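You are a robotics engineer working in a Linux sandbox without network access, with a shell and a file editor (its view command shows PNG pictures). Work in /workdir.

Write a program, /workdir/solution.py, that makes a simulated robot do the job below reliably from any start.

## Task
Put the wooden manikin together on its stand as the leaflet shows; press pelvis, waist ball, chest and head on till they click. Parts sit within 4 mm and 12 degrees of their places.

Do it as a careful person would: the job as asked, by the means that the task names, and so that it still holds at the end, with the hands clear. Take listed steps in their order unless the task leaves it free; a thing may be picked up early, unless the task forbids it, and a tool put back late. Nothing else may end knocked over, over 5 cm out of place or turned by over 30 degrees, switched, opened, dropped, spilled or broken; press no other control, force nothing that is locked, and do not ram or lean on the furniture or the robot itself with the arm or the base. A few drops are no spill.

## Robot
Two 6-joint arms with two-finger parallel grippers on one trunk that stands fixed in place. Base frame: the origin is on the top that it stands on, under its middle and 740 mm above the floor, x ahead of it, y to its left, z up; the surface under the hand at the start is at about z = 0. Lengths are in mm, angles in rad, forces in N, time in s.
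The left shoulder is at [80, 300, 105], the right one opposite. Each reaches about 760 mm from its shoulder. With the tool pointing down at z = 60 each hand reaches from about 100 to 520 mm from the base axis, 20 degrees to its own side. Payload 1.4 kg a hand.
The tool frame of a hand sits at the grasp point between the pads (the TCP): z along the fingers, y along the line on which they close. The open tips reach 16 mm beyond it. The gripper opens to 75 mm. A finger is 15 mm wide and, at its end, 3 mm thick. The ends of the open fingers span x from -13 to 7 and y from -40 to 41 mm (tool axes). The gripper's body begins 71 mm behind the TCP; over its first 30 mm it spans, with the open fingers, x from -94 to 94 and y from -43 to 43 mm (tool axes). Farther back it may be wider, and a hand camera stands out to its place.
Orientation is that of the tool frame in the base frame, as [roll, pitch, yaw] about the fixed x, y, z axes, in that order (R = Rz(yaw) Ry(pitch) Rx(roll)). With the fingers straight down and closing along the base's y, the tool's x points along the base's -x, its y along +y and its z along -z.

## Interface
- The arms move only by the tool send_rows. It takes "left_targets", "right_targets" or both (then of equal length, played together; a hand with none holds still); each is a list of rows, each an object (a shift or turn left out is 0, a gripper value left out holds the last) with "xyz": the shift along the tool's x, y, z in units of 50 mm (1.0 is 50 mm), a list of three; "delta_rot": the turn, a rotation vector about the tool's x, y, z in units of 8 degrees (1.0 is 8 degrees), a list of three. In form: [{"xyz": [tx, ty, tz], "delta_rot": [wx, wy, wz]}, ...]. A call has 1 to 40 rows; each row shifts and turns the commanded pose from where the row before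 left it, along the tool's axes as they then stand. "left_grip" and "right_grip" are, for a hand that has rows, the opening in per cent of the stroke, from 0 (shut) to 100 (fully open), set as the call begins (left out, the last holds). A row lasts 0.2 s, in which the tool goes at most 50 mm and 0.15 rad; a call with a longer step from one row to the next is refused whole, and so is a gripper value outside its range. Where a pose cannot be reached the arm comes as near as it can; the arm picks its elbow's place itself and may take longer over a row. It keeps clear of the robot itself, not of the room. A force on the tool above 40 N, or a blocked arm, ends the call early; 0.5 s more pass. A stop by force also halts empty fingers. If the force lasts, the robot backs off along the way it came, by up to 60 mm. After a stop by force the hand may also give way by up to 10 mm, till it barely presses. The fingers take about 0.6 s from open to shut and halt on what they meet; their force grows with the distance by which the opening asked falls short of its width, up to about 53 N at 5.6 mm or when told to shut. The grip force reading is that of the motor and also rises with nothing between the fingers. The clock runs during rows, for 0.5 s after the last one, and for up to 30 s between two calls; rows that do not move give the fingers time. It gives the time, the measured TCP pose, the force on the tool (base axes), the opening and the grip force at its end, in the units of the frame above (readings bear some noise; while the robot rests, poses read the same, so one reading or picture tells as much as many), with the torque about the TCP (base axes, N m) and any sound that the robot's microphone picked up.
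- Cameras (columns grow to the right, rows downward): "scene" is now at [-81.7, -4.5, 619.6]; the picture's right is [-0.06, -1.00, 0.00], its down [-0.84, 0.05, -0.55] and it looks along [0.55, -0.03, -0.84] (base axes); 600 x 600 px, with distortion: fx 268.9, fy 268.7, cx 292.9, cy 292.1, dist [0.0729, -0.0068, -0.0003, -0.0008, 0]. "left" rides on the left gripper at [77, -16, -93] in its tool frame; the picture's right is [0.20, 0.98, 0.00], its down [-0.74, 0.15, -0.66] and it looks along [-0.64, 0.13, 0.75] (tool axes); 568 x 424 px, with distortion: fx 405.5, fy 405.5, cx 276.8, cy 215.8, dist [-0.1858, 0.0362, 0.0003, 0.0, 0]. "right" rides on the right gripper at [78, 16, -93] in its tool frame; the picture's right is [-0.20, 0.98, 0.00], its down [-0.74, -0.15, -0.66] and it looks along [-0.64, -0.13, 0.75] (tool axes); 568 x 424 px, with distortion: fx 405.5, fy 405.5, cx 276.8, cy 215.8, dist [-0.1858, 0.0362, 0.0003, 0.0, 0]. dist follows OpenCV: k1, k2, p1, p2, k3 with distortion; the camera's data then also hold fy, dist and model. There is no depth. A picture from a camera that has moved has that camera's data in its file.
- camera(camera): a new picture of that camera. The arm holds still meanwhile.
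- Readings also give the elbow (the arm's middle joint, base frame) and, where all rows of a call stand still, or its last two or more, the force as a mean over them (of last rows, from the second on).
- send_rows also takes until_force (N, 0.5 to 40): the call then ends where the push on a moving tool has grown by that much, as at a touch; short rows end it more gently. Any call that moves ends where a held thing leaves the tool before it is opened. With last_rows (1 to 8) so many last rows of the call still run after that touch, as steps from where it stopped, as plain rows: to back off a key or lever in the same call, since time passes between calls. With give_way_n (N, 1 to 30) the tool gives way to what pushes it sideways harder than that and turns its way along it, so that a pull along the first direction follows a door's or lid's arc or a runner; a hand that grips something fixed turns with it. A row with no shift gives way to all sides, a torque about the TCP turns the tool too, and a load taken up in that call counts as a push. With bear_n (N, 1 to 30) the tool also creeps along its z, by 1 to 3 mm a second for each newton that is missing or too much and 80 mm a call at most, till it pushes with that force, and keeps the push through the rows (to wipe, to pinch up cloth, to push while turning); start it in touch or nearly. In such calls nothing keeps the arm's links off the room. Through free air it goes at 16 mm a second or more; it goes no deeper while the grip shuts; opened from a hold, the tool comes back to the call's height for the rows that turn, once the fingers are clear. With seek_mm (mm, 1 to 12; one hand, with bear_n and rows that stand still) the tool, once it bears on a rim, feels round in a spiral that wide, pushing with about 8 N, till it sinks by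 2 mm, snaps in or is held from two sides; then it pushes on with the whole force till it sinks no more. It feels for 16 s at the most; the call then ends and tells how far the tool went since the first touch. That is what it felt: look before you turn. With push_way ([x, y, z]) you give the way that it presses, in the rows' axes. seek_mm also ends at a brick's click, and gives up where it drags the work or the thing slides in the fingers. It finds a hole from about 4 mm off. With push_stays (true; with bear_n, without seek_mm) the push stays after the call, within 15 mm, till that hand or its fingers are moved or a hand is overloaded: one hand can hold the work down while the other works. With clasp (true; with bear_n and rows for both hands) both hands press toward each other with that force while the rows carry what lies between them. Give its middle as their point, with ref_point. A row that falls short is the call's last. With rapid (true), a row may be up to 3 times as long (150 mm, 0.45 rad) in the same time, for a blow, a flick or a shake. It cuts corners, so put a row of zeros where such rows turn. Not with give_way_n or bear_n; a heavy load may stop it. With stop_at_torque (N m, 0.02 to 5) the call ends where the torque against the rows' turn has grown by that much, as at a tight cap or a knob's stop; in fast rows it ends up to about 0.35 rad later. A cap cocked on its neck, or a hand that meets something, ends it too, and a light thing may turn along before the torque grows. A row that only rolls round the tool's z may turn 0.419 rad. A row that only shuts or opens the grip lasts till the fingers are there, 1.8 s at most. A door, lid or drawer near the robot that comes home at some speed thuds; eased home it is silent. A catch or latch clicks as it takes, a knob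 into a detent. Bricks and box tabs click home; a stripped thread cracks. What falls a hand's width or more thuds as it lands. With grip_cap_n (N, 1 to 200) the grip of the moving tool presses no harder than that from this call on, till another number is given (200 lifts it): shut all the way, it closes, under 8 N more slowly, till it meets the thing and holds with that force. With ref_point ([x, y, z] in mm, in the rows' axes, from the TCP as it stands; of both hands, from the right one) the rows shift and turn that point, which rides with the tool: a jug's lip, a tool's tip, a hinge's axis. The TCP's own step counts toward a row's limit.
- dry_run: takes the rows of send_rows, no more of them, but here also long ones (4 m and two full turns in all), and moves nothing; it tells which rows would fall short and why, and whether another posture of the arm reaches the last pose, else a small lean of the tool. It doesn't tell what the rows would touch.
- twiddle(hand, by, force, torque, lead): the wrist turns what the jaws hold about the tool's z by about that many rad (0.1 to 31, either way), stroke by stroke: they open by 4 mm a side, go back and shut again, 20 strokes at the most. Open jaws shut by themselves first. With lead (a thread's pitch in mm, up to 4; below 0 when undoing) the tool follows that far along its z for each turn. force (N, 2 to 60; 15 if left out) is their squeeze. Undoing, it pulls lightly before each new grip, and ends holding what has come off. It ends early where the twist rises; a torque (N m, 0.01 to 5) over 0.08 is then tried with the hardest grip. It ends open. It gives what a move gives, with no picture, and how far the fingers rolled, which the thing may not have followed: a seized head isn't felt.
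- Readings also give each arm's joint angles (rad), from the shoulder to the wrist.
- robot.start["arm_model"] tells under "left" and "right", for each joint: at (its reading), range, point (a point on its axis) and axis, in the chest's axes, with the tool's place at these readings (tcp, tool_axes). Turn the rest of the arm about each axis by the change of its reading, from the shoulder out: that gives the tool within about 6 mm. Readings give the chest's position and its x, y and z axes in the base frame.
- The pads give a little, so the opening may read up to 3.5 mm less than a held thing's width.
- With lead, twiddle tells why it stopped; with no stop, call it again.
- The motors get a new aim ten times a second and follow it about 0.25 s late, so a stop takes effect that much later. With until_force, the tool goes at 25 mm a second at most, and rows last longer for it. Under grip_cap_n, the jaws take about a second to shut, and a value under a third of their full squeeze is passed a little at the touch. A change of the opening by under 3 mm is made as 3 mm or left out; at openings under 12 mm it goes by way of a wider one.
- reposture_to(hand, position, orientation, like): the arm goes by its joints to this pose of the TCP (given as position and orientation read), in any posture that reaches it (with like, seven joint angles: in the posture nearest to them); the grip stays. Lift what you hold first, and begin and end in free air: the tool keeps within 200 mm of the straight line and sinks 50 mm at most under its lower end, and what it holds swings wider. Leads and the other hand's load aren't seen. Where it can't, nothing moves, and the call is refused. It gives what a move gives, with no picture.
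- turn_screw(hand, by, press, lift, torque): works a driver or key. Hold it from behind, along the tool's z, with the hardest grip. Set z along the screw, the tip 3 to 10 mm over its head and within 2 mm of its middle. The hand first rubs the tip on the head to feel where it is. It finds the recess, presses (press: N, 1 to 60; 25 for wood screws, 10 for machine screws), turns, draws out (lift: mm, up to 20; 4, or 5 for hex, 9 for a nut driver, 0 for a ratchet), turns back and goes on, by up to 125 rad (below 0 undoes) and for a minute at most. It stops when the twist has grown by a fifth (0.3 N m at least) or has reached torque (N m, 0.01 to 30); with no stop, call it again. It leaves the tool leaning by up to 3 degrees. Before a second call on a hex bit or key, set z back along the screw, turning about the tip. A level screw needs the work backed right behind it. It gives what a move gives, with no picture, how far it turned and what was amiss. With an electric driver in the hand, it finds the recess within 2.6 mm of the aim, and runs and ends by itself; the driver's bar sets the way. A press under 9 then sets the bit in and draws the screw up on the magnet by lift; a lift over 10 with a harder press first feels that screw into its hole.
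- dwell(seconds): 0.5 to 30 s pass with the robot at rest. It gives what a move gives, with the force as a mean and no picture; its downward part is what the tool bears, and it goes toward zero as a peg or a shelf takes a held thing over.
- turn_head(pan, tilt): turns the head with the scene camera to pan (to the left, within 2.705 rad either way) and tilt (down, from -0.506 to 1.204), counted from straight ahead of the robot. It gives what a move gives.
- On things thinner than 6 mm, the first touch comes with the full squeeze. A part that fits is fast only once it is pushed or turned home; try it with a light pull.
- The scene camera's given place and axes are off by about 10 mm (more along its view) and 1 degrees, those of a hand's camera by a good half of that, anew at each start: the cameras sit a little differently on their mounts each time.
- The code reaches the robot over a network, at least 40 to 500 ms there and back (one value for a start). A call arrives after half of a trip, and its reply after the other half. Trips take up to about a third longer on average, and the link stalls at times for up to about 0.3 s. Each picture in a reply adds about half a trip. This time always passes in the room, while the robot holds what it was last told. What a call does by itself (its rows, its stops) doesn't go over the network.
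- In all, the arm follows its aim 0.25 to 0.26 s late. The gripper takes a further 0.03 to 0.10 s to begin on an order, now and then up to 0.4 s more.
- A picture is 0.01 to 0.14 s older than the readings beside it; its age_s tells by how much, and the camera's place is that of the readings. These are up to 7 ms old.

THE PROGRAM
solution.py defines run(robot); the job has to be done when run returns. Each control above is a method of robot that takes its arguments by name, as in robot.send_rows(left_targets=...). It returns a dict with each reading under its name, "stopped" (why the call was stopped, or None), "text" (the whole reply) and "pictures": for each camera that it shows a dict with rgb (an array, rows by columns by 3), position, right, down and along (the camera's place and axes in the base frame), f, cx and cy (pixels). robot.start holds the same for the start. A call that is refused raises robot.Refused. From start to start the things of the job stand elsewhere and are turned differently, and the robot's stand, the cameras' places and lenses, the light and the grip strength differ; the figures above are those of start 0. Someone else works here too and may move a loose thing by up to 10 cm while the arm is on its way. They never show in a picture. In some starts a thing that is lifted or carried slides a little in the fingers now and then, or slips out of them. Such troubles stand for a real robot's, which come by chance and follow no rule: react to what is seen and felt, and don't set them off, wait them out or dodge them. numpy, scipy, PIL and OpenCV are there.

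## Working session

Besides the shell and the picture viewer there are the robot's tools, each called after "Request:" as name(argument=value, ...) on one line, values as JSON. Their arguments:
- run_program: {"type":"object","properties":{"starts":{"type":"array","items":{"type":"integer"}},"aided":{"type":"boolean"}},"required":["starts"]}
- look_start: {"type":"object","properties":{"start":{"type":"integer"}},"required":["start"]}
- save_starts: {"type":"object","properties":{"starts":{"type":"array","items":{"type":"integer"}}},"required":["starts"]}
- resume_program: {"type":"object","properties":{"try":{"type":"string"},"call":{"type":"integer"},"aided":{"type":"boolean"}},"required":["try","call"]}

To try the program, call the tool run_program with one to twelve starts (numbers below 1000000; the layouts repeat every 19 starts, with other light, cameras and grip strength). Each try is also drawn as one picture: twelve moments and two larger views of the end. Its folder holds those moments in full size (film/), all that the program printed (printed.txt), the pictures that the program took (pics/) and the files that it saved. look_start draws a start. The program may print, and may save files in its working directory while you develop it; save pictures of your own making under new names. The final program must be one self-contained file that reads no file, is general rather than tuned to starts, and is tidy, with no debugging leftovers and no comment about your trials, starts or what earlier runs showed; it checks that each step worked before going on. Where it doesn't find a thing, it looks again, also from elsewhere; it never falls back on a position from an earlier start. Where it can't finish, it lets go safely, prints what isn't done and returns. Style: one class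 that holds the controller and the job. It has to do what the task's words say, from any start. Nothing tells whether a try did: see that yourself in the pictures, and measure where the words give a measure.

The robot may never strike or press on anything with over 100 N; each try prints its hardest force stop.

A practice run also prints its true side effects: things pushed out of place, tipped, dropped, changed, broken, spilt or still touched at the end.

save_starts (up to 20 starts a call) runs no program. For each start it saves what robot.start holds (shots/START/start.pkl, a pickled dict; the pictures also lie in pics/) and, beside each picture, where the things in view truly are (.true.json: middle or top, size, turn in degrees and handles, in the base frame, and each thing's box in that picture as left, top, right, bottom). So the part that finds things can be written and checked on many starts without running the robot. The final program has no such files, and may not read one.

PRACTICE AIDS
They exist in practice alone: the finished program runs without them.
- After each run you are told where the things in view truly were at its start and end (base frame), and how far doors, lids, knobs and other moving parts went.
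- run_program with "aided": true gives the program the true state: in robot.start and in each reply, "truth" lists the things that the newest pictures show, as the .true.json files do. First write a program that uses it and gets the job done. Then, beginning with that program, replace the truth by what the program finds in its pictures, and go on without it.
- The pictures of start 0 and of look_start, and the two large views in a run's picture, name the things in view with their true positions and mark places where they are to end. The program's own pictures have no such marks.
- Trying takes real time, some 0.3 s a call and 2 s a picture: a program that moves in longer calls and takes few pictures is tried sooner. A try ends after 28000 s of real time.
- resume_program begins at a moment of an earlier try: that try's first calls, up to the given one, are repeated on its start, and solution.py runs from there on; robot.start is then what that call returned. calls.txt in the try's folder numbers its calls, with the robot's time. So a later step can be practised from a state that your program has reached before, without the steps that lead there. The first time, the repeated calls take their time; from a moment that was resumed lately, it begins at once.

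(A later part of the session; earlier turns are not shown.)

```bash
cd /workdir/dev; cat src/60_seeing.py; cat devhooks.py
```

```text
    # ------------------------------------------------------------ seeing

    def shoot(self, hand, spread=FIXED_VIEW):
        """A new view from a hand's camera."""
        for holder, arm in self.arms.items():
            if arm.held:
                arm.held.pose = self.tool(holder) @ arm.grasp
        view = self.make_view(hand, self.robot.camera(camera=hand)["pictures"][hand], spread)
        if self.arms[hand].mount is not None:
            view.pose = view.prior = self.expected_camera(view)[0]
            self.develop(view)
        return view

    def make_view(self, hand, picture, spread):
        rgb, filled = straighten(picture)
        axes = Rotation.from_matrix(np.array([picture[way] for way in ("right", "down", "along")]).T).as_matrix()
        given, other = make_pose(axes, picture["position"]), OTHER[hand]
        return Record(hand=hand, rgb=rgb, filled=filled, given=given, pose=given, prior=given, spread=spread,
                      play=self.arms[hand].play, read_tool=self.read_pose(hand), gap=self.gap(hand),
                      other_hand=hand_screens(other, self.tool(other), self.gap(other), PALM))

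    def develop(self, view):
        """Adds the maps that outlines are looked for in, and marks what the hand itself leaves open."""
        rgb = view.rgb.astype(np.float32) / self.arms[view.hand].white
        view.tones = np.dstack([cv2.GaussianBlur(rgb, (0, 0), 0.7) @ TONE_MIX.T, woodiness(rgb)])
        view.usable = cv2.erode(view.filled.astype(np.float32), np.ones((7, 7)))
        own_hand = hand_screens(view.hand, inverse(self.mount(view.hand)), view.gap)
        view.open = view.usable * (1 - covered_by(np.eye(4), [row[:2] for row in own_hand], 4))

    def mount(self, hand):
        """Where the camera truly is in the tool's frame."""
        arm = self.arms[hand]
        return arm.mount @ make_pose(turn(arm.errors[3:6]), arm.errors[:3])

    def expected_camera(self, view):
        arm = self.arms[view.hand]
        joints = solve_joints(view.hand, view.given @ inverse(arm.mount))
        return true_camera(view.hand, joints, view.play, arm.errors, arm.mount)

    def screens(self, view):
        """All that may hide something in a view."""
        rows = hand_screens(view.hand, view.pose @ inverse(self.mount(view.hand)), view.gap) + view.other_hand
        return gather_screens(rows + [(piece, thing.pose, 0.7, thing) for thing in self.things
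                                      if thing.pose is not None for piece in thing.kind.pieces])

    def camera_equations(self, views, tracks, tolerance):
        """What the joint readings say about the views' poses. With tracks, the arms' errors are found anew."""
        if tracks is None:
            weight = np.concatenate([view.spread for view in views]) ** -2.0
            return np.diag(weight), -weight * np.concatenate([deviation(view.pose, view.prior) for view in views])
        expected = [self.expected_camera(view) for view in views]
        change = np.concatenate([np.kron([view.hand == hand for hand in HANDS], by_errors)
                                 for view, (_, by_errors) in zip(views, expected)])
        off = np.concatenate([deviation(view.pose, pose) for view, (pose, _) in zip(views, expected)])
        off += change @ np.concatenate([self.arms[hand].errors for hand in HANDS])
        gain = np.tile(ERROR_SPREAD, 2)[:, None] ** 2 * change.T
        weight = np.linalg.inv(np.diag(np.tile(SURVEY_VIEW, len(views)) ** 2) + change @ gain)
        for hand, errors in zip(HANDS, (gain @ weight @ off).reshape(2, -1)):
            self.arms[hand].errors = errors
        firmness, pull, miss = track_equations(np.array([view.pose for view in views]), tracks, tolerance)
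        self.last_cal = miss, off @ weight @ off / len(off)  #D
        return firmness + weight, -pull - weight @ off

    def fit(self, views, things, reaches, tracks=None):
        """Moves things and views from where they are expected till the outlines lie on the pictures' edges.

        There is a round for each reach (in pixels). Afterwards a thing's support tells what share of its
        outline was found.
        """
        for moving in [*things, *views]:
            moving.pose = moving.prior
        first = 6 * len(things)
        size = first + 6 * len(views)
        screens, edges = [self.screens(view) for view in views if things], {}
        for number, reach in enumerate(reaches):
            terms = []
            for (i, view), (j, thing) in product(enumerate(views), enumerate(things)):
                if number == 0 or reach != reaches[number - 1] and (i, j) in edges:
                    edges[i, j] = visible_edges(view, thing, screens[i], max(EDGE_SPACING, reach))
                    if len(edges[i, j].points) < 4:
                        del edges[i, j]
                if (i, j) in edges:
                    terms.append((np.r_[6 * j:6 * j + 6, first + 6 * i:first + 6 * i + 6],
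                                  measure_edges(view, thing, edges[i, j], reach), edges[i, j]))
            known, drawn = np.zeros((size, size)), np.zeros(size)
            known[first:, first:], drawn[first:] = self.camera_equations(views, tracks, 0.6 * reach)
            for j, thing in enumerate(things):
                known[6 * j:6 * j + 6, 6 * j:6 * j + 6] = thing.firmness
                drawn[6 * j:6 * j + 6] = -thing.firmness @ deviation(thing.pose, thing.prior)
            step = np.zeros(size)
            for _ in range(3):
                firmness, pull = known.copy(), drawn.copy()
                for place, change, edge in terms:
                    left = (edge.miss - change @ step[place]) / (0.7 * reach)
                    weight = edge.sure / (1 + left ** 2) ** 2 / max(0.8, 0.6 * reach) ** 2
                    firmness[np.ix_(place, place)] += change.T * weight @ change
                    pull[place] += change.T @ (weight * edge.miss)
                step = np.linalg.solve(firmness, pull)
            for moving, part in zip([*things, *views], step.reshape(-1, 6)):
                moving.pose = nudge(moving.pose, part)
        for j, thing in enumerate(things):
            mine = [edge for (_, k), edge in edges.items() if k == j]
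            thing.seen = sum(len(edge.miss) for edge in mine)
            found = sum((edge.sure * np.exp(-0.5 * (edge.miss / 1.2) ** 2)).sum() for edge in mine)
            thing.support = found / (thing.seen + 10)
        for view in views if tracks else ():
            view.prior = view.pose

    def refit(self, views, things, guesses):
        """Fits things with the first of them starting from each of some poses in turn, and keeps the best outcome."""
        outcomes = []
        for guess in guesses:
            things[0].prior = guess
            self.fit(views, things, [10, 6, 4, 2.5, 1.5, 1.5])
            favour = 0 if outcomes else 0.02 + 3 / (things[0].seen + 10)
            outcomes.append((things[0].support + favour, [vars(each).copy() for each in things + views]))
            if things[0].support > CERTAIN:
                break
        if len(outcomes)>1: log('    guesses',np.array([o[0] for o in outcomes]))  #D
        for each, state in zip(things + views, max(outcomes, key=lambda outcome: outcome[0])[1]):
            vars(each).update(state)

    def recheck(self, views, thing):
        """Fits a thing anew. A loose one counts as missing if the views show that it is gone."""
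        loose = not self.holder(thing)
        stands = loose and thing.pose[2, 2] > 0.997 and thing.kind is not ARM
        pose = upright(thing.pose, thing.pose[2, 3]) if stands else thing.pose
        expect(thing, (1.8, 1.0 if loose else 1.8, 0.015 if stands else 0.05, 0.1), pose)
        self.refit(views, [thing], [pose, *shift(about(2, np.arange(6 * loose) * np.pi / 3)[..., 0] * 7) @ pose])
        log('recheck',thing.kind.name,deviation(thing.pose,pose)*[1,1,1,57,57,57],thing.support,thing.seen); self.snap('re',views[:2],[thing])  #D
        if thing.seen < 25 or thing.support < STILL_THERE and not loose:
            thing.pose = pose
        elif thing.support < STILL_THERE:
            self.lose(thing)

    def lose(self, thing, fallen=False):
        """Counts a thing as missing. It is to be looked for where it last was, and then where it last rested."""
        thing.haunt = thing.haunt if fallen else thing.pose
        self.clues[:0] = [carry(pose, thing.kind.middle) * (1, 1, 0) for pose in (thing.pose, thing.haunt)[:1 + fallen]]
        thing.pose, self.searched = None, []

    # ------------------------------------------------------------ finding the kit

    def survey(self):
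        """Views of the table and the leaflet from high above, with each hand in turn."""
        views = []
        for hand in HANDS:
            for joints in SURVEY[hand]:
                with suppress(Setback):
                    self.travel(hand, joints, rest=3)
                    views.append(self.shoot(hand))
            self.travel(hand, PARK)
        return views

    def calibrate(self, views):
        """Finds the errors of both arms and cameras from the spots that the views share. Gives those spots."""
        for hand, arm in self.arms.items():
            mine = [view for view in views if view.hand == hand]
            mounts = np.array([inverse(view.read_tool) @ view.given for view in mine])
            arm.mount = make_pose(Rotation.from_matrix(mounts[:, :3, :3]).mean().as_matrix(), mounts[:, :3, 3].mean(0))
            arm.white = white_of(mine)
        tracks = feature_tracks(views)
        self.fit(views, [], [100] * 3 + [30] * 2 + [12] * 2 + [5] * 2 + [2.5] * 2 + [1.5] * 3, tracks)
        for view in views:
            self.develop(view)
        log('calib',len(tracks.view),self.last_cal)  #D
        return tracks

    def find_kit(self, views, tracks):
        """Finds the posts with the hanging arms and the stand, and levels the calibration by them."""
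        xs, ys, masks = np.arange(150, 600, 4.0), np.arange(-520, 440, 4.0), [view.open for view in views]
        columns = wood_volume(views, masks, make_grid(xs, ys, np.arange(30, 135, 10.0))).mean(2)
        best = 0.0
        for yaw in np.arange(-0.3, 0.31, 0.02):
            offsets = np.outer([229, -229, 256, -256], about(2, yaw)[:2, 1]) / 4
            both = sum(np.sqrt(ndimage.shift(columns, -offset, order=1) + 0.01) for offset in offsets)
            if both.max() > best:
                i, j = np.unravel_index(both.argmax(), both.shape)
                best, between = both.max(), make_pose(about(2, yaw), (xs[i], ys[j], BOARD_TOP))
        posts = [make_thing(POST, between @ make_pose(about(2, half), (0, y, 0))) for y, half in ((229, 0), (-229, np.pi))]
        hanging = [make_thing(ARM, post.pose @ shift(UP * POST.height) @ ARM_DROOP) for post in posts]
        stand = make_thing(STAND, make_pose(between[:3, :3], find_disc(views, carry(between, (-90, 0, 0)))))
        self.things = [stand, *posts, *hanging]
        self.fit(views, [expect(thing, (10, 10, 0.03, 0.05)) for thing in self.things], [12, 12, 8, 8, 5, 3, 2])
        log('kit',[(t.kind.name,t.pose[:3,3],round(t.support,2)) for t in self.things])  #D
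        for thing in (stand, *posts):
            expect(thing, (20, 0.1, 0.001, 0.1), upright(thing.pose, BOARD_TOP))
        for thing in hanging:
            expect(thing, (20, 20, 0.1, 0.1))
        self.fit(views, self.things, [4, 3, 3, 2, 1.5, 1.5], tracks)
        log('kit',self.last_cal,[(t.kind.name,t.pose[:3,3],round(t.support,2)) for t in self.things])  #D
        for hand in HANDS: log(self.arms[hand].errors*np.r_[1,1,1,[57.3]*9,1,1,1,57.3,57.3])  #D
        if min(thing.support for thing in self.things) < STILL_THERE:
            raise Setback("the stand and the posts are not made out")
        self.figure = stand
        left, right = (post.pose[:2, 3] for post in posts)
        self.board = make_pose(about(2, np.arctan2(*((left - right) * (-1, 1)))), (*(left + right) / 2, 0)) @ shift((35, -5, 0))

    def furnish(self):
        """Covers mast, leaflet, pins, walls and whatever may stand to the sides of the kit with balls."""
        y, z = np.mgrid[-LEAFLET_HALF:LEAFLET_HALF + 1:20, 0:LEAFLET_TOP:16].reshape(2, -1)
        balls = [as_balls(np.c_[LEAFLET_FOOT + LEAFLET_LEAN * z + 12, y, z], 18),
                 as_balls(np.pad(BOARD_PINS, (0, 1))[:-1] + UP * (BOARD_TOP + 3), 2)]
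        for wall in (np.mgrid[-480:280:70, -720:-719, 30:600:70], np.mgrid[345:346, -650:660:70, 30:500:70]):
            balls.append(as_balls(wall.reshape(3, -1).T, 70))
        ys = np.concatenate([carry(inverse(self.board) @ thing.pose, thing.kind.rough_skin)[:, 1] for thing in self.things
                             if thing.pose is not None])
        for side, (beyond, radius) in product((1, -1), ((22, 22), (52, 22), (70, 40), (125, 40), (180, 40))):
            edge, x = max(BOARD_HALF[1] + 50, (side * ys).max() + 3), np.arange(-280, 120, 0.8 * radius)
            balls.append(as_balls(np.c_[x, 0 * x + side * (edge + beyond), 0 * x + radius], radius))
        balls = np.concatenate(balls)
        self.furniture = np.r_[MAST, np.c_[carry(self.board, balls[:, :3]), balls[:, 3]]]

    def missing(self):
        return [thing for thing in self.things if thing.pose is None]

    def missing_kinds(self):
        return list({thing.kind.name: thing.kind for thing in self.missing()}.values())

    def find_loose(self, views, middle, half):
        """Looks for the missing things on a patch of the table. Gives the places of wood that was not made out."""
        grid = make_grid(*(np.arange(a, b, VOXEL) for a, b in zip((*middle - half, 1), (*middle + half, 90))))
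        places, z = grid[:, :, :1], grid[0, 0, :, 2]
        x, y, _ = np.moveaxis(carry(inverse(self.board), places), -1, 0)
        alive = (z > self.floor(places) + 2) & ((np.abs(y) > LEAFLET_HALF) | (x < LEAFLET_FOOT + LEAFLET_LEAN * z - 12))
        likely = np.interp(np.abs(y[..., 0]), BOARD_HALF[1] + np.array([60, 110]), (1, 0.2))
        volume, masks = np.zeros(alive.shape, np.float32), [view.open for view in views]
        unclear, explained = [], [thing for thing in self.things if thing.pose is not None]
        for _ in range(25):
            if explained:
                placed = [(piece, thing.pose) for thing in explained for piece in thing.kind.pieces if piece.stuff != "black"]
                masks = [mask * (1 - covered_by(view.prior, placed, 3)) for view, mask in zip(views, masks)]
                volume[alive] = wood_volume(views, masks, grid[alive])
                alive, explained = volume > 0.1, []
            mass = ndimage.gaussian_filter(np.maximum(volume - 0.4, 0).sum(2), 2) * likely
            if mass.max() < 0.3 or not self.missing():
                break
            spot = grid[np.unravel_index(mass.argmax(), mass.shape)][0]
            best = self.identify(nearest_views(views, spot + UP * 20, 7), self.guess_poses(volume, grid[0, 0, 0], spot))
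            log('  blob',spot[:2],float(mass.max()),best.kind.name,float(best.support),best.seen)  #D
            if best.support > FOUND:
                explained = [next(thing for thing in self.missing() if thing.kind is best.kind)]
                explained[0].pose = best.pose
            else:
                likely *= np.linalg.norm(grid[:, :, 0] - spot, axis=-1) > (20 if best.support > DOUBTFUL else 35)
                unclear += [spot] * int(best.support > DOUBTFUL)
        return unclear

    def search(self):
        """Takes new views round the next clue and looks in them for the missing things."""
        spot, views = self.clues.pop(0), []
        self.searched.append(spot[:2])
        for _ in range(6):
            with suppress(Setback):
                hand, joints = self.plan_viewing(spot + UP * 30, views)
                self.travel(hand, joints, rest=3)
                views.append(self.shoot(hand, LOOSE_VIEW))
        log('search',spot,len(views)); self.keep_survey(views,f"search{_LOG['calls']}")  #D
        if len(views) < 3:
            return
        if self.figure.pose is None:
            return self.find_figure(views, spot)
        for thing in self.things:
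            if thing.kind.rests and thing.pose is not None and np.linalg.norm(thing.pose[:3, 3] - spot) < 130 and not self.holder(thing):
                self.recheck(views, thing)
        for thing in self.missing():
            if thing.haunt is not None and np.linalg.norm(thing.haunt[:2, 3] - spot[:2]) < 130:
                self.refit(views, [expect(thing, (2, 2, 0.05, 0.1), thing.haunt)], shift(np.outer([0, 6], UP)) @ thing.haunt)
                log('  haunt',thing.kind.name,thing.support,thing.seen)  #D
                thing.pose = thing.pose if thing.support > (CERTAIN if self.on_table(thing) else FOUND - 0.08) else None
        unclear = self.find_loose(views, spot[:2], np.array([140, 140]))
        self.clues[:0] = [place for place in unclear if cdist([place[:2]], self.searched).min() > 50][:1]

    def find_figure(self, views, near):
        figure = expect(self.figure, (4, 0.5, 0.003, 0.15), shift(find_disc(views, near)))
        self.refit(views, [figure], figure.pose @ make_pose(about(2, np.radians([0, 15, -15, 30, -30, 50, -50, 70, -70]))))
        log('figure',figure.pose[:3,3],figure.support)  #D
        if figure.support < STILL_THERE:
            figure.pose = None

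    def identify(self, views, guesses):
        """The best of some guesses, or a better thing at its place in any way that it can rest."""
        best = self.best_fit(views, guesses)
        place = np.r_[middle_of(best)[:2], self.floor(middle_of(best), 0)]
        kinds = [] if best.support < DOUBTFUL else [best.kind] if best.support > CERTAIN else self.missing_kinds()
        return self.best_fit(views, [best] + [make_thing(kind, resting(kind, rotation, place)) for kind in kinds
                                              for rest in kind.rests for rotation in headings(kind, rest, 12)])

    def best_fit(self, views, guesses):
        """Of some things that are guessed to rest at about the same place, the one that fits best."""
        def evidence(thing):
            points = carry(thing.pose, thing.kind.rough_skin)
            sunk, afloat = -(points[:, 2] - self.floor(points, -4)).min(), (points[:, 2] - self.floor(points)).min()
            thing.support -= 0.05 * max(sunk - 2, afloat - 4, 0)
            return (thing.support - 0.45) * thing.seen if thing.support > 0.45 else thing.support - 1

        for thing in guesses:
            self.fit(views, [expect(thing, (5, 2, 0.1, 0.3))], [8, 5, 3])
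        guesses = sorted(guesses, key=evidence)[-4:]
        for thing in guesses:
            self.fit(views, [expect(thing, (5, 3, 0.2, 0.3))], [5, 3, 2, 1.5])
        return max(guesses, key=evidence)

    def guess_poses(self, volume, origin, spot):
        """Things of the missing kinds in the resting poses near a spot that best fill a volume of wood."""
        places = spot + np.c_[np.mgrid[-7:8, -7:8].reshape(2, -1).T * VOXEL, np.zeros(225)]
        places[:, 2] = self.floor(places, 0)
        guesses = []
        for kind in self.missing_kinds():
            core = kind.core[::len(kind.core) // 120 + 1]
            for rest in kind.rests:
                scored = []
                for rotation in headings(kind, rest, 24):
                    offset = -np.r_[(core @ rotation.T)[:, :2].mean(0), (kind.points @ rotation[2]).min()]
                    cells = (places[:, None] + core @ rotation.T + offset - origin) / VOXEL
                    filling = ndimage.map_coordinates(volume, cells.transpose(2, 0, 1), order=0).mean(1)
                    scored.append((filling.max(), make_pose(rotation, places[filling.argmax()] + offset)))
                scored.sort(key=lambda row: -row[0])
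                turned = [row for row in scored if np.linalg.norm(deviation(row[1], scored[0][1])[3:]) > 1.25]
                guesses += [((filling - 0.3) * len(kind.core) ** 0.3, make_thing(kind, pose))
                            for filling, pose in scored[:1] + turned[:1]]
        return [thing for _, thing in sorted(guesses, key=lambda row: -row[0])[:12]]
import pickle as _pk, time as _time, os as _os, sys as _sys, glob as _glob, traceback as _tb
np.set_printoptions(precision=2,suppress=True,linewidth=220)
_LOG={'f':None,'t0':_time.time(),'calls':0,'quiet':False,'n':0,'live':False}
KIND={k.name:k for k in (FOOT,SHIN,THIGH,PELVIS,WAIST,CHEST,HEAD,ARM,STAND,POST)}
def log(*a):
    if _LOG['quiet']: return
    a=[round(float(x),2) if isinstance(x,(float,np.floating)) else x for x in a]
    if _LOG['f'] is None: print(*a)
    else: print(f"[{_LOG['calls']} {_time.time()-_LOG['t0']:.0f}s]",*a,file=_LOG['f'],flush=True)
def _log_move(self,hand,n,options):
    r=self.reading; d=deviation(self.read_pose(hand),self.arms[hand].aim)
    extra=[l for l in r['text'].split('\n') if l.strip() and not l.startswith(('left_','right_','t:','chest','head pan','left joints','right joints','truth'))]
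    log('  mv',hand[0],n,{k:round(v,1) if isinstance(v,float) else v for k,v in options.items()} or '','at',self.tool(hand)[:3,3].round(1),'lag',d[:3].round(1),'F',r[hand+'_force'],'gap',r[hand+'_finger_gap'],r[hand+'_grip_force'],r['stopped'] or '',extra or '')
ManikinBuilder.log_move=_log_move
def crop(view,point,half,size=240,up=None,im=None):
    uv,z=project(view.pose,np.array([point,np.array(point)+UP*10],float))
    s=half*FOCAL/z[0]/(size/2); d=unit(uv[0]-uv[1])
    A=np.array([[d[1],d[0]],[-d[0],d[1]]])*s
    M=np.c_[A,uv[0]-A@[size/2,size/2]]
    return cv2.warpAffine(view.rgb if im is None else im,M,(size,size),flags=cv2.INTER_CUBIC|cv2.WARP_INVERSE_MAP),M
def overlay(b,view,things,point,half,size=240,match=True):
    im,M=crop(view,point,half,size); Mi=cv2.invertAffineTransform(M); sc=b.screens(view)
    for t in things:
        if t.pose is None: continue
        e=visible_edges(view,t,sc,4)
        if not len(e.points): continue
        uv=project(view.pose,carry(t.pose,e.points))[0]
        for p in uv@Mi[:,:2].T+Mi[:,2]:
            x,y=np.round(p).astype(int)
            if 0<=x<size-1 and 0<=y<size-1: im[y:y+1+(size>300),x:x+1+(size>300)]=(0,255,255)
    return im
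class _P(_pk.Pickler):
    def persistent_id(s,o): return o.name if isinstance(o,Record) and hasattr(o,'grasps') and hasattr(o,'spins') and KIND.get(o.name) is o else None
class _U(_pk.Unpickler):
    def persistent_load(s,n): return KIND[n]
def _bare(v):
    d={a:x for a,x in vars(v).items() if a not in('tones','usable','open','rgb','filled','other_hand')}
    d['png']=cv2.imencode('.png',v.rgb)[1]; d['filled']=np.packbits(v.filled); d['other_hand']=[(None,p,m,o) for _,p,m,o in v.other_hand]; return Record(**d)
def _dress(b,v):
    v.rgb=cv2.imdecode(v.png,1); v.filled=np.unpackbits(v.filled).reshape(HEIGHT,WIDTH)>0
    v.other_hand=[(a[0],)+r[1:] for a,r in zip(hand_screens('left',np.eye(4),0,PALM),v.other_hand)]
    if b.arms[v.hand].mount is not None: b.develop(v)
    return v
def _state(b): return {k:v for k,v in vars(b).items() if k not in('robot','last_edges','reading')}|{'reading':{k:v for k,v in b.reading.items() if k not in('pictures','truth')}}
def _snap(self,tag,views,things,point=None,half=None):
    if not _LOG['live']: return
    point=middle_of(things[0]) if point is None else point
    ims=[overlay(self,v,things,point,half or max(45,things[0].kind.radius*1.2),400) for v in views]
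    cv2.imwrite(f"s_{_LOG['calls']:04d}_{tag}.jpg",np.hstack(ims)[...,::-1],[cv2.IMWRITE_JPEG_QUALITY,90])
    with open(f"v_{_LOG['calls']:04d}_{tag}.pkl",'wb') as f: _P(f).dump((_state(self),[_bare(v) for v in views],things))
ManikinBuilder.snap=_snap
ManikinBuilder.log_view=lambda s,v:None
def _keep_survey(self,views,tag='survey'):
    if _LOG['live']:
        with open(f'v_{tag}.pkl','wb') as f: _P(f).dump((_state(self),[_bare(v) for v in views],[]))
ManikinBuilder.keep_survey=_keep_survey
def _checkpoint(self):
    if _LOG['live']:
        log('CHECKPOINT',_LOG['calls'],self.reading['t'])
        with open(f"ck_{_LOG['calls']:04d}.pkl",'wb') as f: _P(f).dump((_state(self),[],[]))
ManikinBuilder.checkpoint=_checkpoint
def load_snap(path):
    st,V,T=_U(open(path,'rb')).load(); b=ManikinBuilder.__new__(ManikinBuilder); b.__dict__.update(st)
    return b,[_dress(b,v) for v in V],T
class Counting:
    def __init__(s,robot): s._r=robot; s.start=robot.start; s.Refused=robot.Refused; s.truth=robot.start.get('truth')
    def __getattr__(s,n):
        f=getattr(s._r,n)
        def g(*a,**k):
            r=f(*a,**k); _LOG['calls']+=1
            if 'truth' in r and r.get('pictures'): s.truth=r['truth']
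            return r
        return g
def begin(robot):
    _LOG['f']=open('log.txt','w'); _LOG['t0']=_time.time(); _LOG['live']=True; cv2.setNumThreads(1)
    b=ManikinBuilder(Counting(robot))
    if robot.start['t']>1:
        path=open('/workdir/dev/resume.txt').read().strip(); c=load_snap(path)[0]
        _LOG['calls']=int(_os.path.basename(path).split('_')[1][:4])
        log('resumed',path,c.reading['t'],robot.start['t'],[(c.reading[h+'_position'],robot.start[h+'_position']) for h in HANDS])
        del c.reading; fresh=b.arms; b.__dict__.update(c.__dict__); upgrade(b,fresh)
    return b
def upgrade(b,fresh):
    for h in HANDS: b.arms[h].__dict__.update(vars(fresh[h])|vars(b.arms[h]))
    for t in b.things: t.__dict__.update(vars(make_thing(t.kind))|vars(t))
    old=b.seats; b.seats=make_seats()
    for s,o in zip(b.seats,old): s.pose=o.pose; s.fast=o.pose is not None
    if b.figure and b.figure.kind is not STAND:
        b.figure.kind=STAND
        for s in b.seats:
            if s.pose is not None: b.figure.kind=joined(b.figure.kind,s.kind,s.pose)
def _count(self):
    _LOG['n']+=1
    if _LOG['n']>_LOG.get('most',6): raise Exception('too many setbacks')
ManikinBuilder.count_setback=_count
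```

```bash
sleep 560; cat /workdir/tmp/o[01].txt
```

```text
0 15 177 s foL4> foL2 foL5> foR2 shL0 shR1 thL0 thL0 peL3 waL1 chL2 arL3 arR4 heR5> heR0
2 13 121 s foL6 foL7 shR0 shL1 thR1 thL3 peR2 waR3 chR5> chR0 arR3 arL3 !!head[-151. -280.]
4 17 161 s foL4> foL2 foL5> foR2 shL1 shR2> shR1 thL1 thL1 peR2 waR5> waL1 chR1 arL2 arR6 heR6> heR0
1 14 151 s foL2 foL4> foR2 shR0 shL1 thR0 thR0 peL1 waR2 chR4> chL1 arL2 arR6 heR1
3 15 133 s foL4> foL2 foR8> foR2 shR1 shL1 thL1 thL1 peL1 waR5> waL2 chR2 arL3 arR4 heR0
5 16 162 s foL4> foL2 foL5> foR3 shL0 shR1 thL1 thL1 peL1 waL2 chR4> chR0 arL3 arR4 heR8*> heR0
7 16 102 s foL2 foL8*> foR2 shR0 shL1 thL1 thL5> thL0 peR3 waR2 chR7> chL4> chR1 arL3 arR4 heR6*=
```

```bash
cd /workdir/runs; grep -E "PLAN|SETBACK|LEFT|handover|search" 031_start2/log.txt | cut -c1-170 | tail -12; cat ../dev/src/10_arm.py; cat ../dev/off.py
```

```text
[651 1722s] search [420. 250.   0.] 6
[663 1752s] search [420. -50.   0.] 6
[675 1776s] search [ 420. -350.    0.] 6
[675 1776s] SETBACK the shin is not to be seen
[687 1810s] search [200. 250.   0.] 5
[699 1840s] search [200. -50.   0.] 6
[708 1860s] search [ 200. -350.    0.] 3
[721 1897s] search [420. 250.   0.] 6
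[733 1925s] search [420. -50.   0.] 6
[746 1952s] search [ 420. -350.    0.] 6
[746 1952s] SETBACK the shin is not to be seen
    log('SETBACK',setback); self.count_setback()  #D
# ---------------------------------------------------------------- the arm

SHOULDER, UPPER_ARM, FOREARM, FOREARM_BEND, WRIST = 20.0, 264.0, 252.25, 0.2401, 74.0
TCP_OFFSET = np.array([44.0, 0.0, 166.2])
JOINT_LOW = np.array([-2.583, -1.536, 0.45, -1.536, 0.035, -2.059])
JOINT_HIGH = np.array([3.019, 2.059, 3.054, 1.536, 3.107, 2.059])
JOINT_LEVERS = np.array([450.0, 450.0, 400.0, 270.0, 220.0, 140.0])
JOINT_SAG = np.radians([0, 0.04, 0.08, 0.24, 0.7, 0])             # per N m of load
JOINT_STIFFNESS = np.array([80, 80, 80, 10, 10, 10]) * 1e3       # N mm per rad
JOINT_PLAY = np.radians([0.115, 0.01, 0, 0, 0.055, 0.02])
LINK_MASSES = ((1, 1.47, (0, 0, 132)), (2, 0.98, (-30, 0, 122)), (3, 0.47, (0, 0, 37)),
               (4, 0.4, (0, 0, 10)), (5, 0.7, (-34, 0, -96)))

# An arm's errors: its camera's shift and turn on the mount, the joints' zeros, its foot's shift and lean.
ERROR_SPREAD = np.r_[4, 4, 8, [0.012] * 3, [0.03] * 6, [7] * 3, 0.005, 0.015]
ERROR_COUNT = len(ERROR_SPREAD)


def arm_foot(hand):
    return np.array([60.0, 300.0 * SIDE[hand], 105.0])


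def link_poses(hand, joints):
    """The poses of the six links; the last is the tool's."""
    q, side = np.moveaxis(np.asarray(joints, float), -1, 0), SIDE[hand]
    steps = ((about(2, -side * q[0]), arm_foot(hand)),
             (about(1, q[1]), (SHOULDER, 0, 0)),
             (about(1, q[2]), (0, 0, UPPER_ARM)),
             (about(1, q[3]), (-FOREARM * np.sin(FOREARM_BEND), 0, FOREARM * np.cos(FOREARM_BEND))),
             (about(0, -side * (q[4] - np.pi / 2)), (0, 0, WRIST)),
             (about(2, -side * q[5]), (0, 0, 0)))
    poses = [np.eye(4)]
    for rotation, position in steps:
        poses.append(poses[-1] @ make_pose(rotation, position))
    return poses[1:-1] + [poses[-1] @ shift(TCP_OFFSET)]


def joint_axes(hand, links):
    """Each joint's direction and a point on it."""
    side = SIDE[hand]
    ways = [links[i][..., :3, axis] * sign
            for i, (axis, sign) in enumerate(((2, -side), (1, 1), (1, 1), (1, 1), (0, -side), (2, -side)))]
    return np.stack(ways, -2), np.stack([links[i][..., :3, 3] for i in (0, 1, 2, 3, 4, 4)], -2)


def solve_joints(hand, pose):
    """The joint angles that give a tool pose; nan where it is too far."""
    rotation, side = pose[..., :3, :3], SIDE[hand]
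    wrist = pose[..., :3, 3] - rotation @ TCP_OFFSET - arm_foot(hand)
    heading = np.arctan2(wrist[..., 1], wrist[..., 0])
    local = about(2, -heading) @ rotation
    pitch = (np.arctan2(local[..., 0, 2], local[..., 2, 2]) + 0.8) % (2 * np.pi) - 0.8
    swing = np.arcsin(np.clip(-local[..., 1, 2], -1, 1))
    out = np.hypot(wrist[..., 0], wrist[..., 1]) - SHOULDER - WRIST * np.sin(pitch)
    up = wrist[..., 2] - WRIST * np.cos(pitch)
    cosine = (out ** 2 + up ** 2 - UPPER_ARM ** 2 - FOREARM ** 2) / (2 * UPPER_ARM * FOREARM)
    bend = np.arccos(np.where(np.abs(cosine) <= 1, cosine, np.nan))
    lean = np.arctan2(out, up) - np.arctan2(FOREARM * np.sin(bend), UPPER_ARM + FOREARM * np.cos(bend))
    rest = about(0, -swing) @ about(1, -pitch) @ local
    roll = np.arctan2(rest[..., 1, 0], rest[..., 0, 0])
    elbow = bend + FOREARM_BEND
    return np.stack([-side * heading, lean, elbow, pitch - lean - elbow, np.pi / 2 - side * swing, -side * roll], -1)


def joint_room(joints):
    """How far the joint nearest to its end is from it; negative where the pose is out of reach."""
    return np.nan_to_num(np.minimum(joints - JOINT_LOW, JOINT_HIGH - joints).min(-1), nan=-1.0)


def sag(hand, joints):
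    """How far the joints give under the arm's own weight."""
    links = link_poses(hand, joints)
    ways, points = joint_axes(hand, links)
    torque = 0.0
    for link, mass, middle in LINK_MASSES:
        lever = (links[link] @ np.r_[middle, 1])[..., None, :3] - points
        torque = torque + (np.cross(lever, UP * -9.81e-3 * mass) * ways).sum(-1) * (np.arange(6) <= link)
    return JOINT_SAG * torque


def foot_error(hand, errors):
    return make_pose(turn(np.r_[errors[15:], 0]), arm_foot(hand) + errors[12:15]) @ shift(-arm_foot(hand))


def true_links(hand, joints, play, errors):
    """Where the links truly are at these joint readings."""
    angles = joints + errors[6:12] + sag(hand, joints) - JOINT_PLAY * play
    foot = foot_error(hand, errors)
    return [foot @ link for link in link_poses(hand, angles)]


def true_camera(hand, joints, play, errors, mount):
    """Where the hand's camera truly is, and how that changes with each of the arm's errors."""
    links = true_links(hand, joints, play, errors)
    pose = links[-1] @ mount @ make_pose(turn(errors[3:6]), errors[:3])
    ways, points = joint_axes(hand, links)
    change = np.zeros((6, ERROR_COUNT))
    change[:3, :3] = change[3:, 3:6] = pose[:3, :3]
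    change[:, 6:12] = np.r_[np.cross(ways, pose[:3, 3] - points).T, ways.T]
    change[:3, 12:15] = np.eye(3)
    change[:, 15:] = np.r_[-cross_matrix(pose[:3, 3] - arm_foot(hand)), np.eye(3)][:, :2]
    return pose, change


def joint_span(a, b):
    """About how far the hand goes between two sets of joint angles."""
    return np.linalg.norm((a - b) * JOINT_LEVERS, axis=-1)


def connect(start, goal, is_free, chance):
    """Joint angles from start to goal with free straight lines between them, by a random tree from each; or None."""
    if is_free(start, goal):
        return [start, goal]
    trees = [[[start]], [[goal]]]
    for attempt in range(300):
        mine, theirs = trees[attempt % 2], trees[1 - attempt % 2]
        sample = mine[0][0] + (goal - start) * chance.uniform(-0.3, 0.3) * (attempt > 5)
        sample[1] -= chance.uniform(0.1, 0.6)
        sample = np.clip(sample + chance.normal(0, min(0.01 * attempt, 0.5), 6), JOINT_LOW + 0.12, JOINT_HIGH - 0.12)
        branch = min(mine, key=lambda way: joint_span(way[-1], sample))
        if is_free(branch[-1], sample):
            mine.append(branch + [sample])
            for other in sorted(theirs, key=lambda way: joint_span(way[-1], sample))[:2]:
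                if is_free(sample, other[-1]):
                    return tighten((mine[-1] + other[::-1])[::-1 if attempt % 2 else 1], is_free, chance)
    return None


def tighten(path, is_free, chance):
    """The path with its corners drawn in as far as it stays free."""
    for _ in range(30):
        if len(path) > 2:
            k = chance.integers(1, len(path) - 1)
            before, corner, after = path[k - 1:k + 2]
            drawn = corner + ((before + after) / 2 - corner) * chance.uniform(0, 1) * (chance.random(6) < 0.6)
            if len(path) > 3 and is_free(before, after):
                del path[k]
            elif is_free(before, drawn) and is_free(drawn, after):
                path[k] = drawn
    return path
"""offline helpers"""
import sys,pickle,json,glob,time
sys.path.insert(0,'/workdir/dev')
import sol
from sol import *
class Still:
    def __init__(s,n): s.start=pickle.load(open(f'/workdir/shots/{n%19}/start.pkl','rb'))
def raw_survey(n):
    return pickle.load(open(glob.glob(f'/workdir/runs/*_start{n}/survey.pkl')[0],'rb'))['views']
def truth(n):
    out={}
    for f in sorted(glob.glob(f'/workdir/shots/{n%19}/pics/*.true.json')):
        for t in json.load(open(f))['things']:
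            if 'manikin' in t['name']: out[(t['name'],tuple(t['centre']))]=t
    return list(out.values())
def sheet(ims,cols,name='a',sc=1):
    ims=[cv2.resize(i,None,fx=sc,fy=sc,interpolation=cv2.INTER_AREA if sc<1 else cv2.INTER_CUBIC) if sc!=1 else i for i in ims]
    H=max(i.shape[0] for i in ims);W=max(i.shape[1] for i in ims)
    M=np.zeros(((len(ims)+cols-1)//cols*H,cols*W,3),np.uint8)
    for k,i in enumerate(ims): M[k//cols*H:k//cols*H+i.shape[0],k%cols*W:k%cols*W+i.shape[1]]=i if i.ndim==3 else i[...,None]
    cv2.imwrite(f'/workdir/tmp/{name}.png',M[...,::-1])
def load_views(n):
    b=ManikinBuilder(Still(n)); V=[]
    for r in raw_survey(n):
        p=dict(rgb=r.rgb,f=r.focal[0],fy=r.focal[1],cx=r.centre[0],cy=r.centre[1],dist=r.dist,position=r.given[:3,3],right=r.given[:3,0],down=r.given[:3,1],along=r.given[:3,2])
        b.reading=dict(b.reading); b.reading[r.hand+'_position']=r.read_tool[:3,3]; b.reading[r.hand+'_orientation']=Rotation.from_matrix(r.read_tool[:3,:3]).as_euler('xyz'); b.arms[r.hand].play=r.play
        b.reading[r.hand+'_finger_gap']=r.gap
        V.append(b.make_view(r.hand,p)); V[-1].other_hand=[]
    return b,V
def old_views(run):
    """the 90 picture runs"""
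    L=[p for p in pickle.load(open(f'/workdir/runs/{run}/log.pkl','rb')) if p['cam']!='scene']
    b=ManikinBuilder(Still(int(run.split('start')[1]))); V=[]
    for i,p in enumerate(L):
        h=p['cam']; b.reading=p['r']
        k=[0,1,3,4,5,6]
        b.arms[h].play=p['dirn'][h] if 'dirn' in p else np.tanh((np.array(p['r'][h+'_joint angles'])-L[i-1]['r'][h+'_joint angles'])[k]/0.01)
        V.append(b.make_view(h,p)); V[-1].tag=p['tag']; V[-1].other_hand=[]
    return b,V
def save_state(b,V,name,**k):
    W=[Record(**{a:x for a,x in vars(v).items() if a not in('tones','usable','open')}) for v in V]
    T=[(t.kind.name,t.pose) for t in b.things]
    pickle.dump(dict(arms=b.arms,V=W,T=T,board=getattr(b,'board',None),**k),open(f'/workdir/tmp/{name}.pkl','wb'))
def load_state(name,n=0):
    d=pickle.load(open(f'/workdir/tmp/{name}.pkl','rb')); b=ManikinBuilder(Still(n)); b.arms=d['arms']; b.board=d['board']
    b.things=[make_thing(KIND[k],p) for k,p in d['T']]
    if b.things: b.stand=b.things[0]
    for v in d['V']: b.develop(v)
    return b,d['V'],d
def show_fit(b,V,T,size=200,cols=8,pick=slice(0,2)):
    ims=[]
    for t in T:
        c=middle_of(t); ims+=[overlay(b,v,b.things,c,t.kind.radius*1.1,size) for v in nearest_views(V,c,9)[pick]]
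    sheet(ims,cols)
def compare(b,n):
    T=truth(n); A=[t['centre'] for t in T if t['name']=='manikin arm']; sx,sy=np.mean(A,0)[:2]-[90,5]
    T=[t for t in T if t['name'][8:] in KIND and t['name'][8:] not in('arm','stand')]
    F=[t for t in b.things if t.kind.name not in('arm','stand','post')]
    G=make_pose(position=np.r_[b.things[0].pose[:2,3]-[sx,sy],0]); pairs=[]
    for t in T:
        c=[f for f in F if f.kind.name==t['name'][8:] and np.linalg.norm(middle_of(f)-carry(G,t['centre']))<20]
        if c: pairs.append((t,c[0]))
        else: print('   MISSED',t['name'],t['centre'],t['tilt'])
    for f in F:
        if not any(f is p[1] for p in pairs): print('   EXTRA',f.kind.name,middle_of(f),f.support)
    S=np.array([t['centre'] for t,_ in pairs]);D=np.array([middle_of(f) for _,f in pairs]); a=S[:,:2]-S[:,:2].mean(0);d=D[:,:2]-D[:,:2].mean(0)
    yaw=np.arctan2((a[:,0]*d[:,1]-a[:,1]*d[:,0]).sum(),(a*d).sum()); E=np.c_[d-a@about(2,yaw)[:2,:2].T,D[:,2]-S[:,2]]
    tilt=np.array([np.degrees(np.arccos(f.pose[2,2]))-t['tilt'] for t,f in pairs])
    print(n,len(pairs),'of',len(T),'max err',np.abs(E).max(0),'tilt',tilt.round(0),'support',np.array([f.support for _,f in pairs]))

def plot(series,size=(260,300),title=''):
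    """series: list of (x,y,colour)"""
    im=np.full(size+(3,),255,np.uint8); X=np.concatenate([np.ravel(s[0]) for s in series]); Y=np.concatenate([np.ravel(s[1]) for s in series])
    lo=np.array([X.min(),Y.min()]); hi=np.array([X.max(),Y.max()]); sp=hi-lo+1e-9
    f=lambda x,y:(int(15+(x-lo[0])/sp[0]*(size[1]-30)),int(size[0]-20-(y-lo[1])/sp[1]*(size[0]-40)))
    cv2.line(im,f(lo[0],0),f(hi[0],0),(190,)*3); cv2.line(im,f(0,lo[1]),f(0,hi[1]),(190,)*3)
    for x,y,c in series:
        for a,b in zip(np.ravel(x),np.ravel(y)): cv2.circle(im,f(a,b),2,{'r':(255,0,0),'g':(0,160,0),'b':(0,0,255),'k':(0,0,0)}[c],-1)
    cv2.putText(im,f'{title} y {lo[1]:.1f}..{hi[1]:.1f}',(2,12),0,.42,(0,0,0)); cv2.putText(im,f'x {lo[0]:.1f}..{hi[0]:.1f}',(2,size[0]-4),0,.42,(0,0,0)); im[:,-1]=0; im[-1]=0
    return im
SURVEYS={0:'021_start0',**{n:f'027_start{n}' for n in (1,2,4,5,9,13,14,17)},**{n%19:f'028_start{n}' for n in (22,25,26,27,29,30,31,34,35,37)}}
def dump(b,V,path):
    with open(path,'wb') as f: sol._P(f).dump((sol._state(b),[sol._bare(v) for v in V],[]))
def load(path):
    b,V,T=load_snap(path); upgrade(b,ManikinBuilder(Still(0)).arms)
    for k,v in vars(ManikinBuilder(Still(0))).items(): b.__dict__.setdefault(k,v)
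    return b,V
def quiet(q=True): sol._LOG['quiet']=q
```

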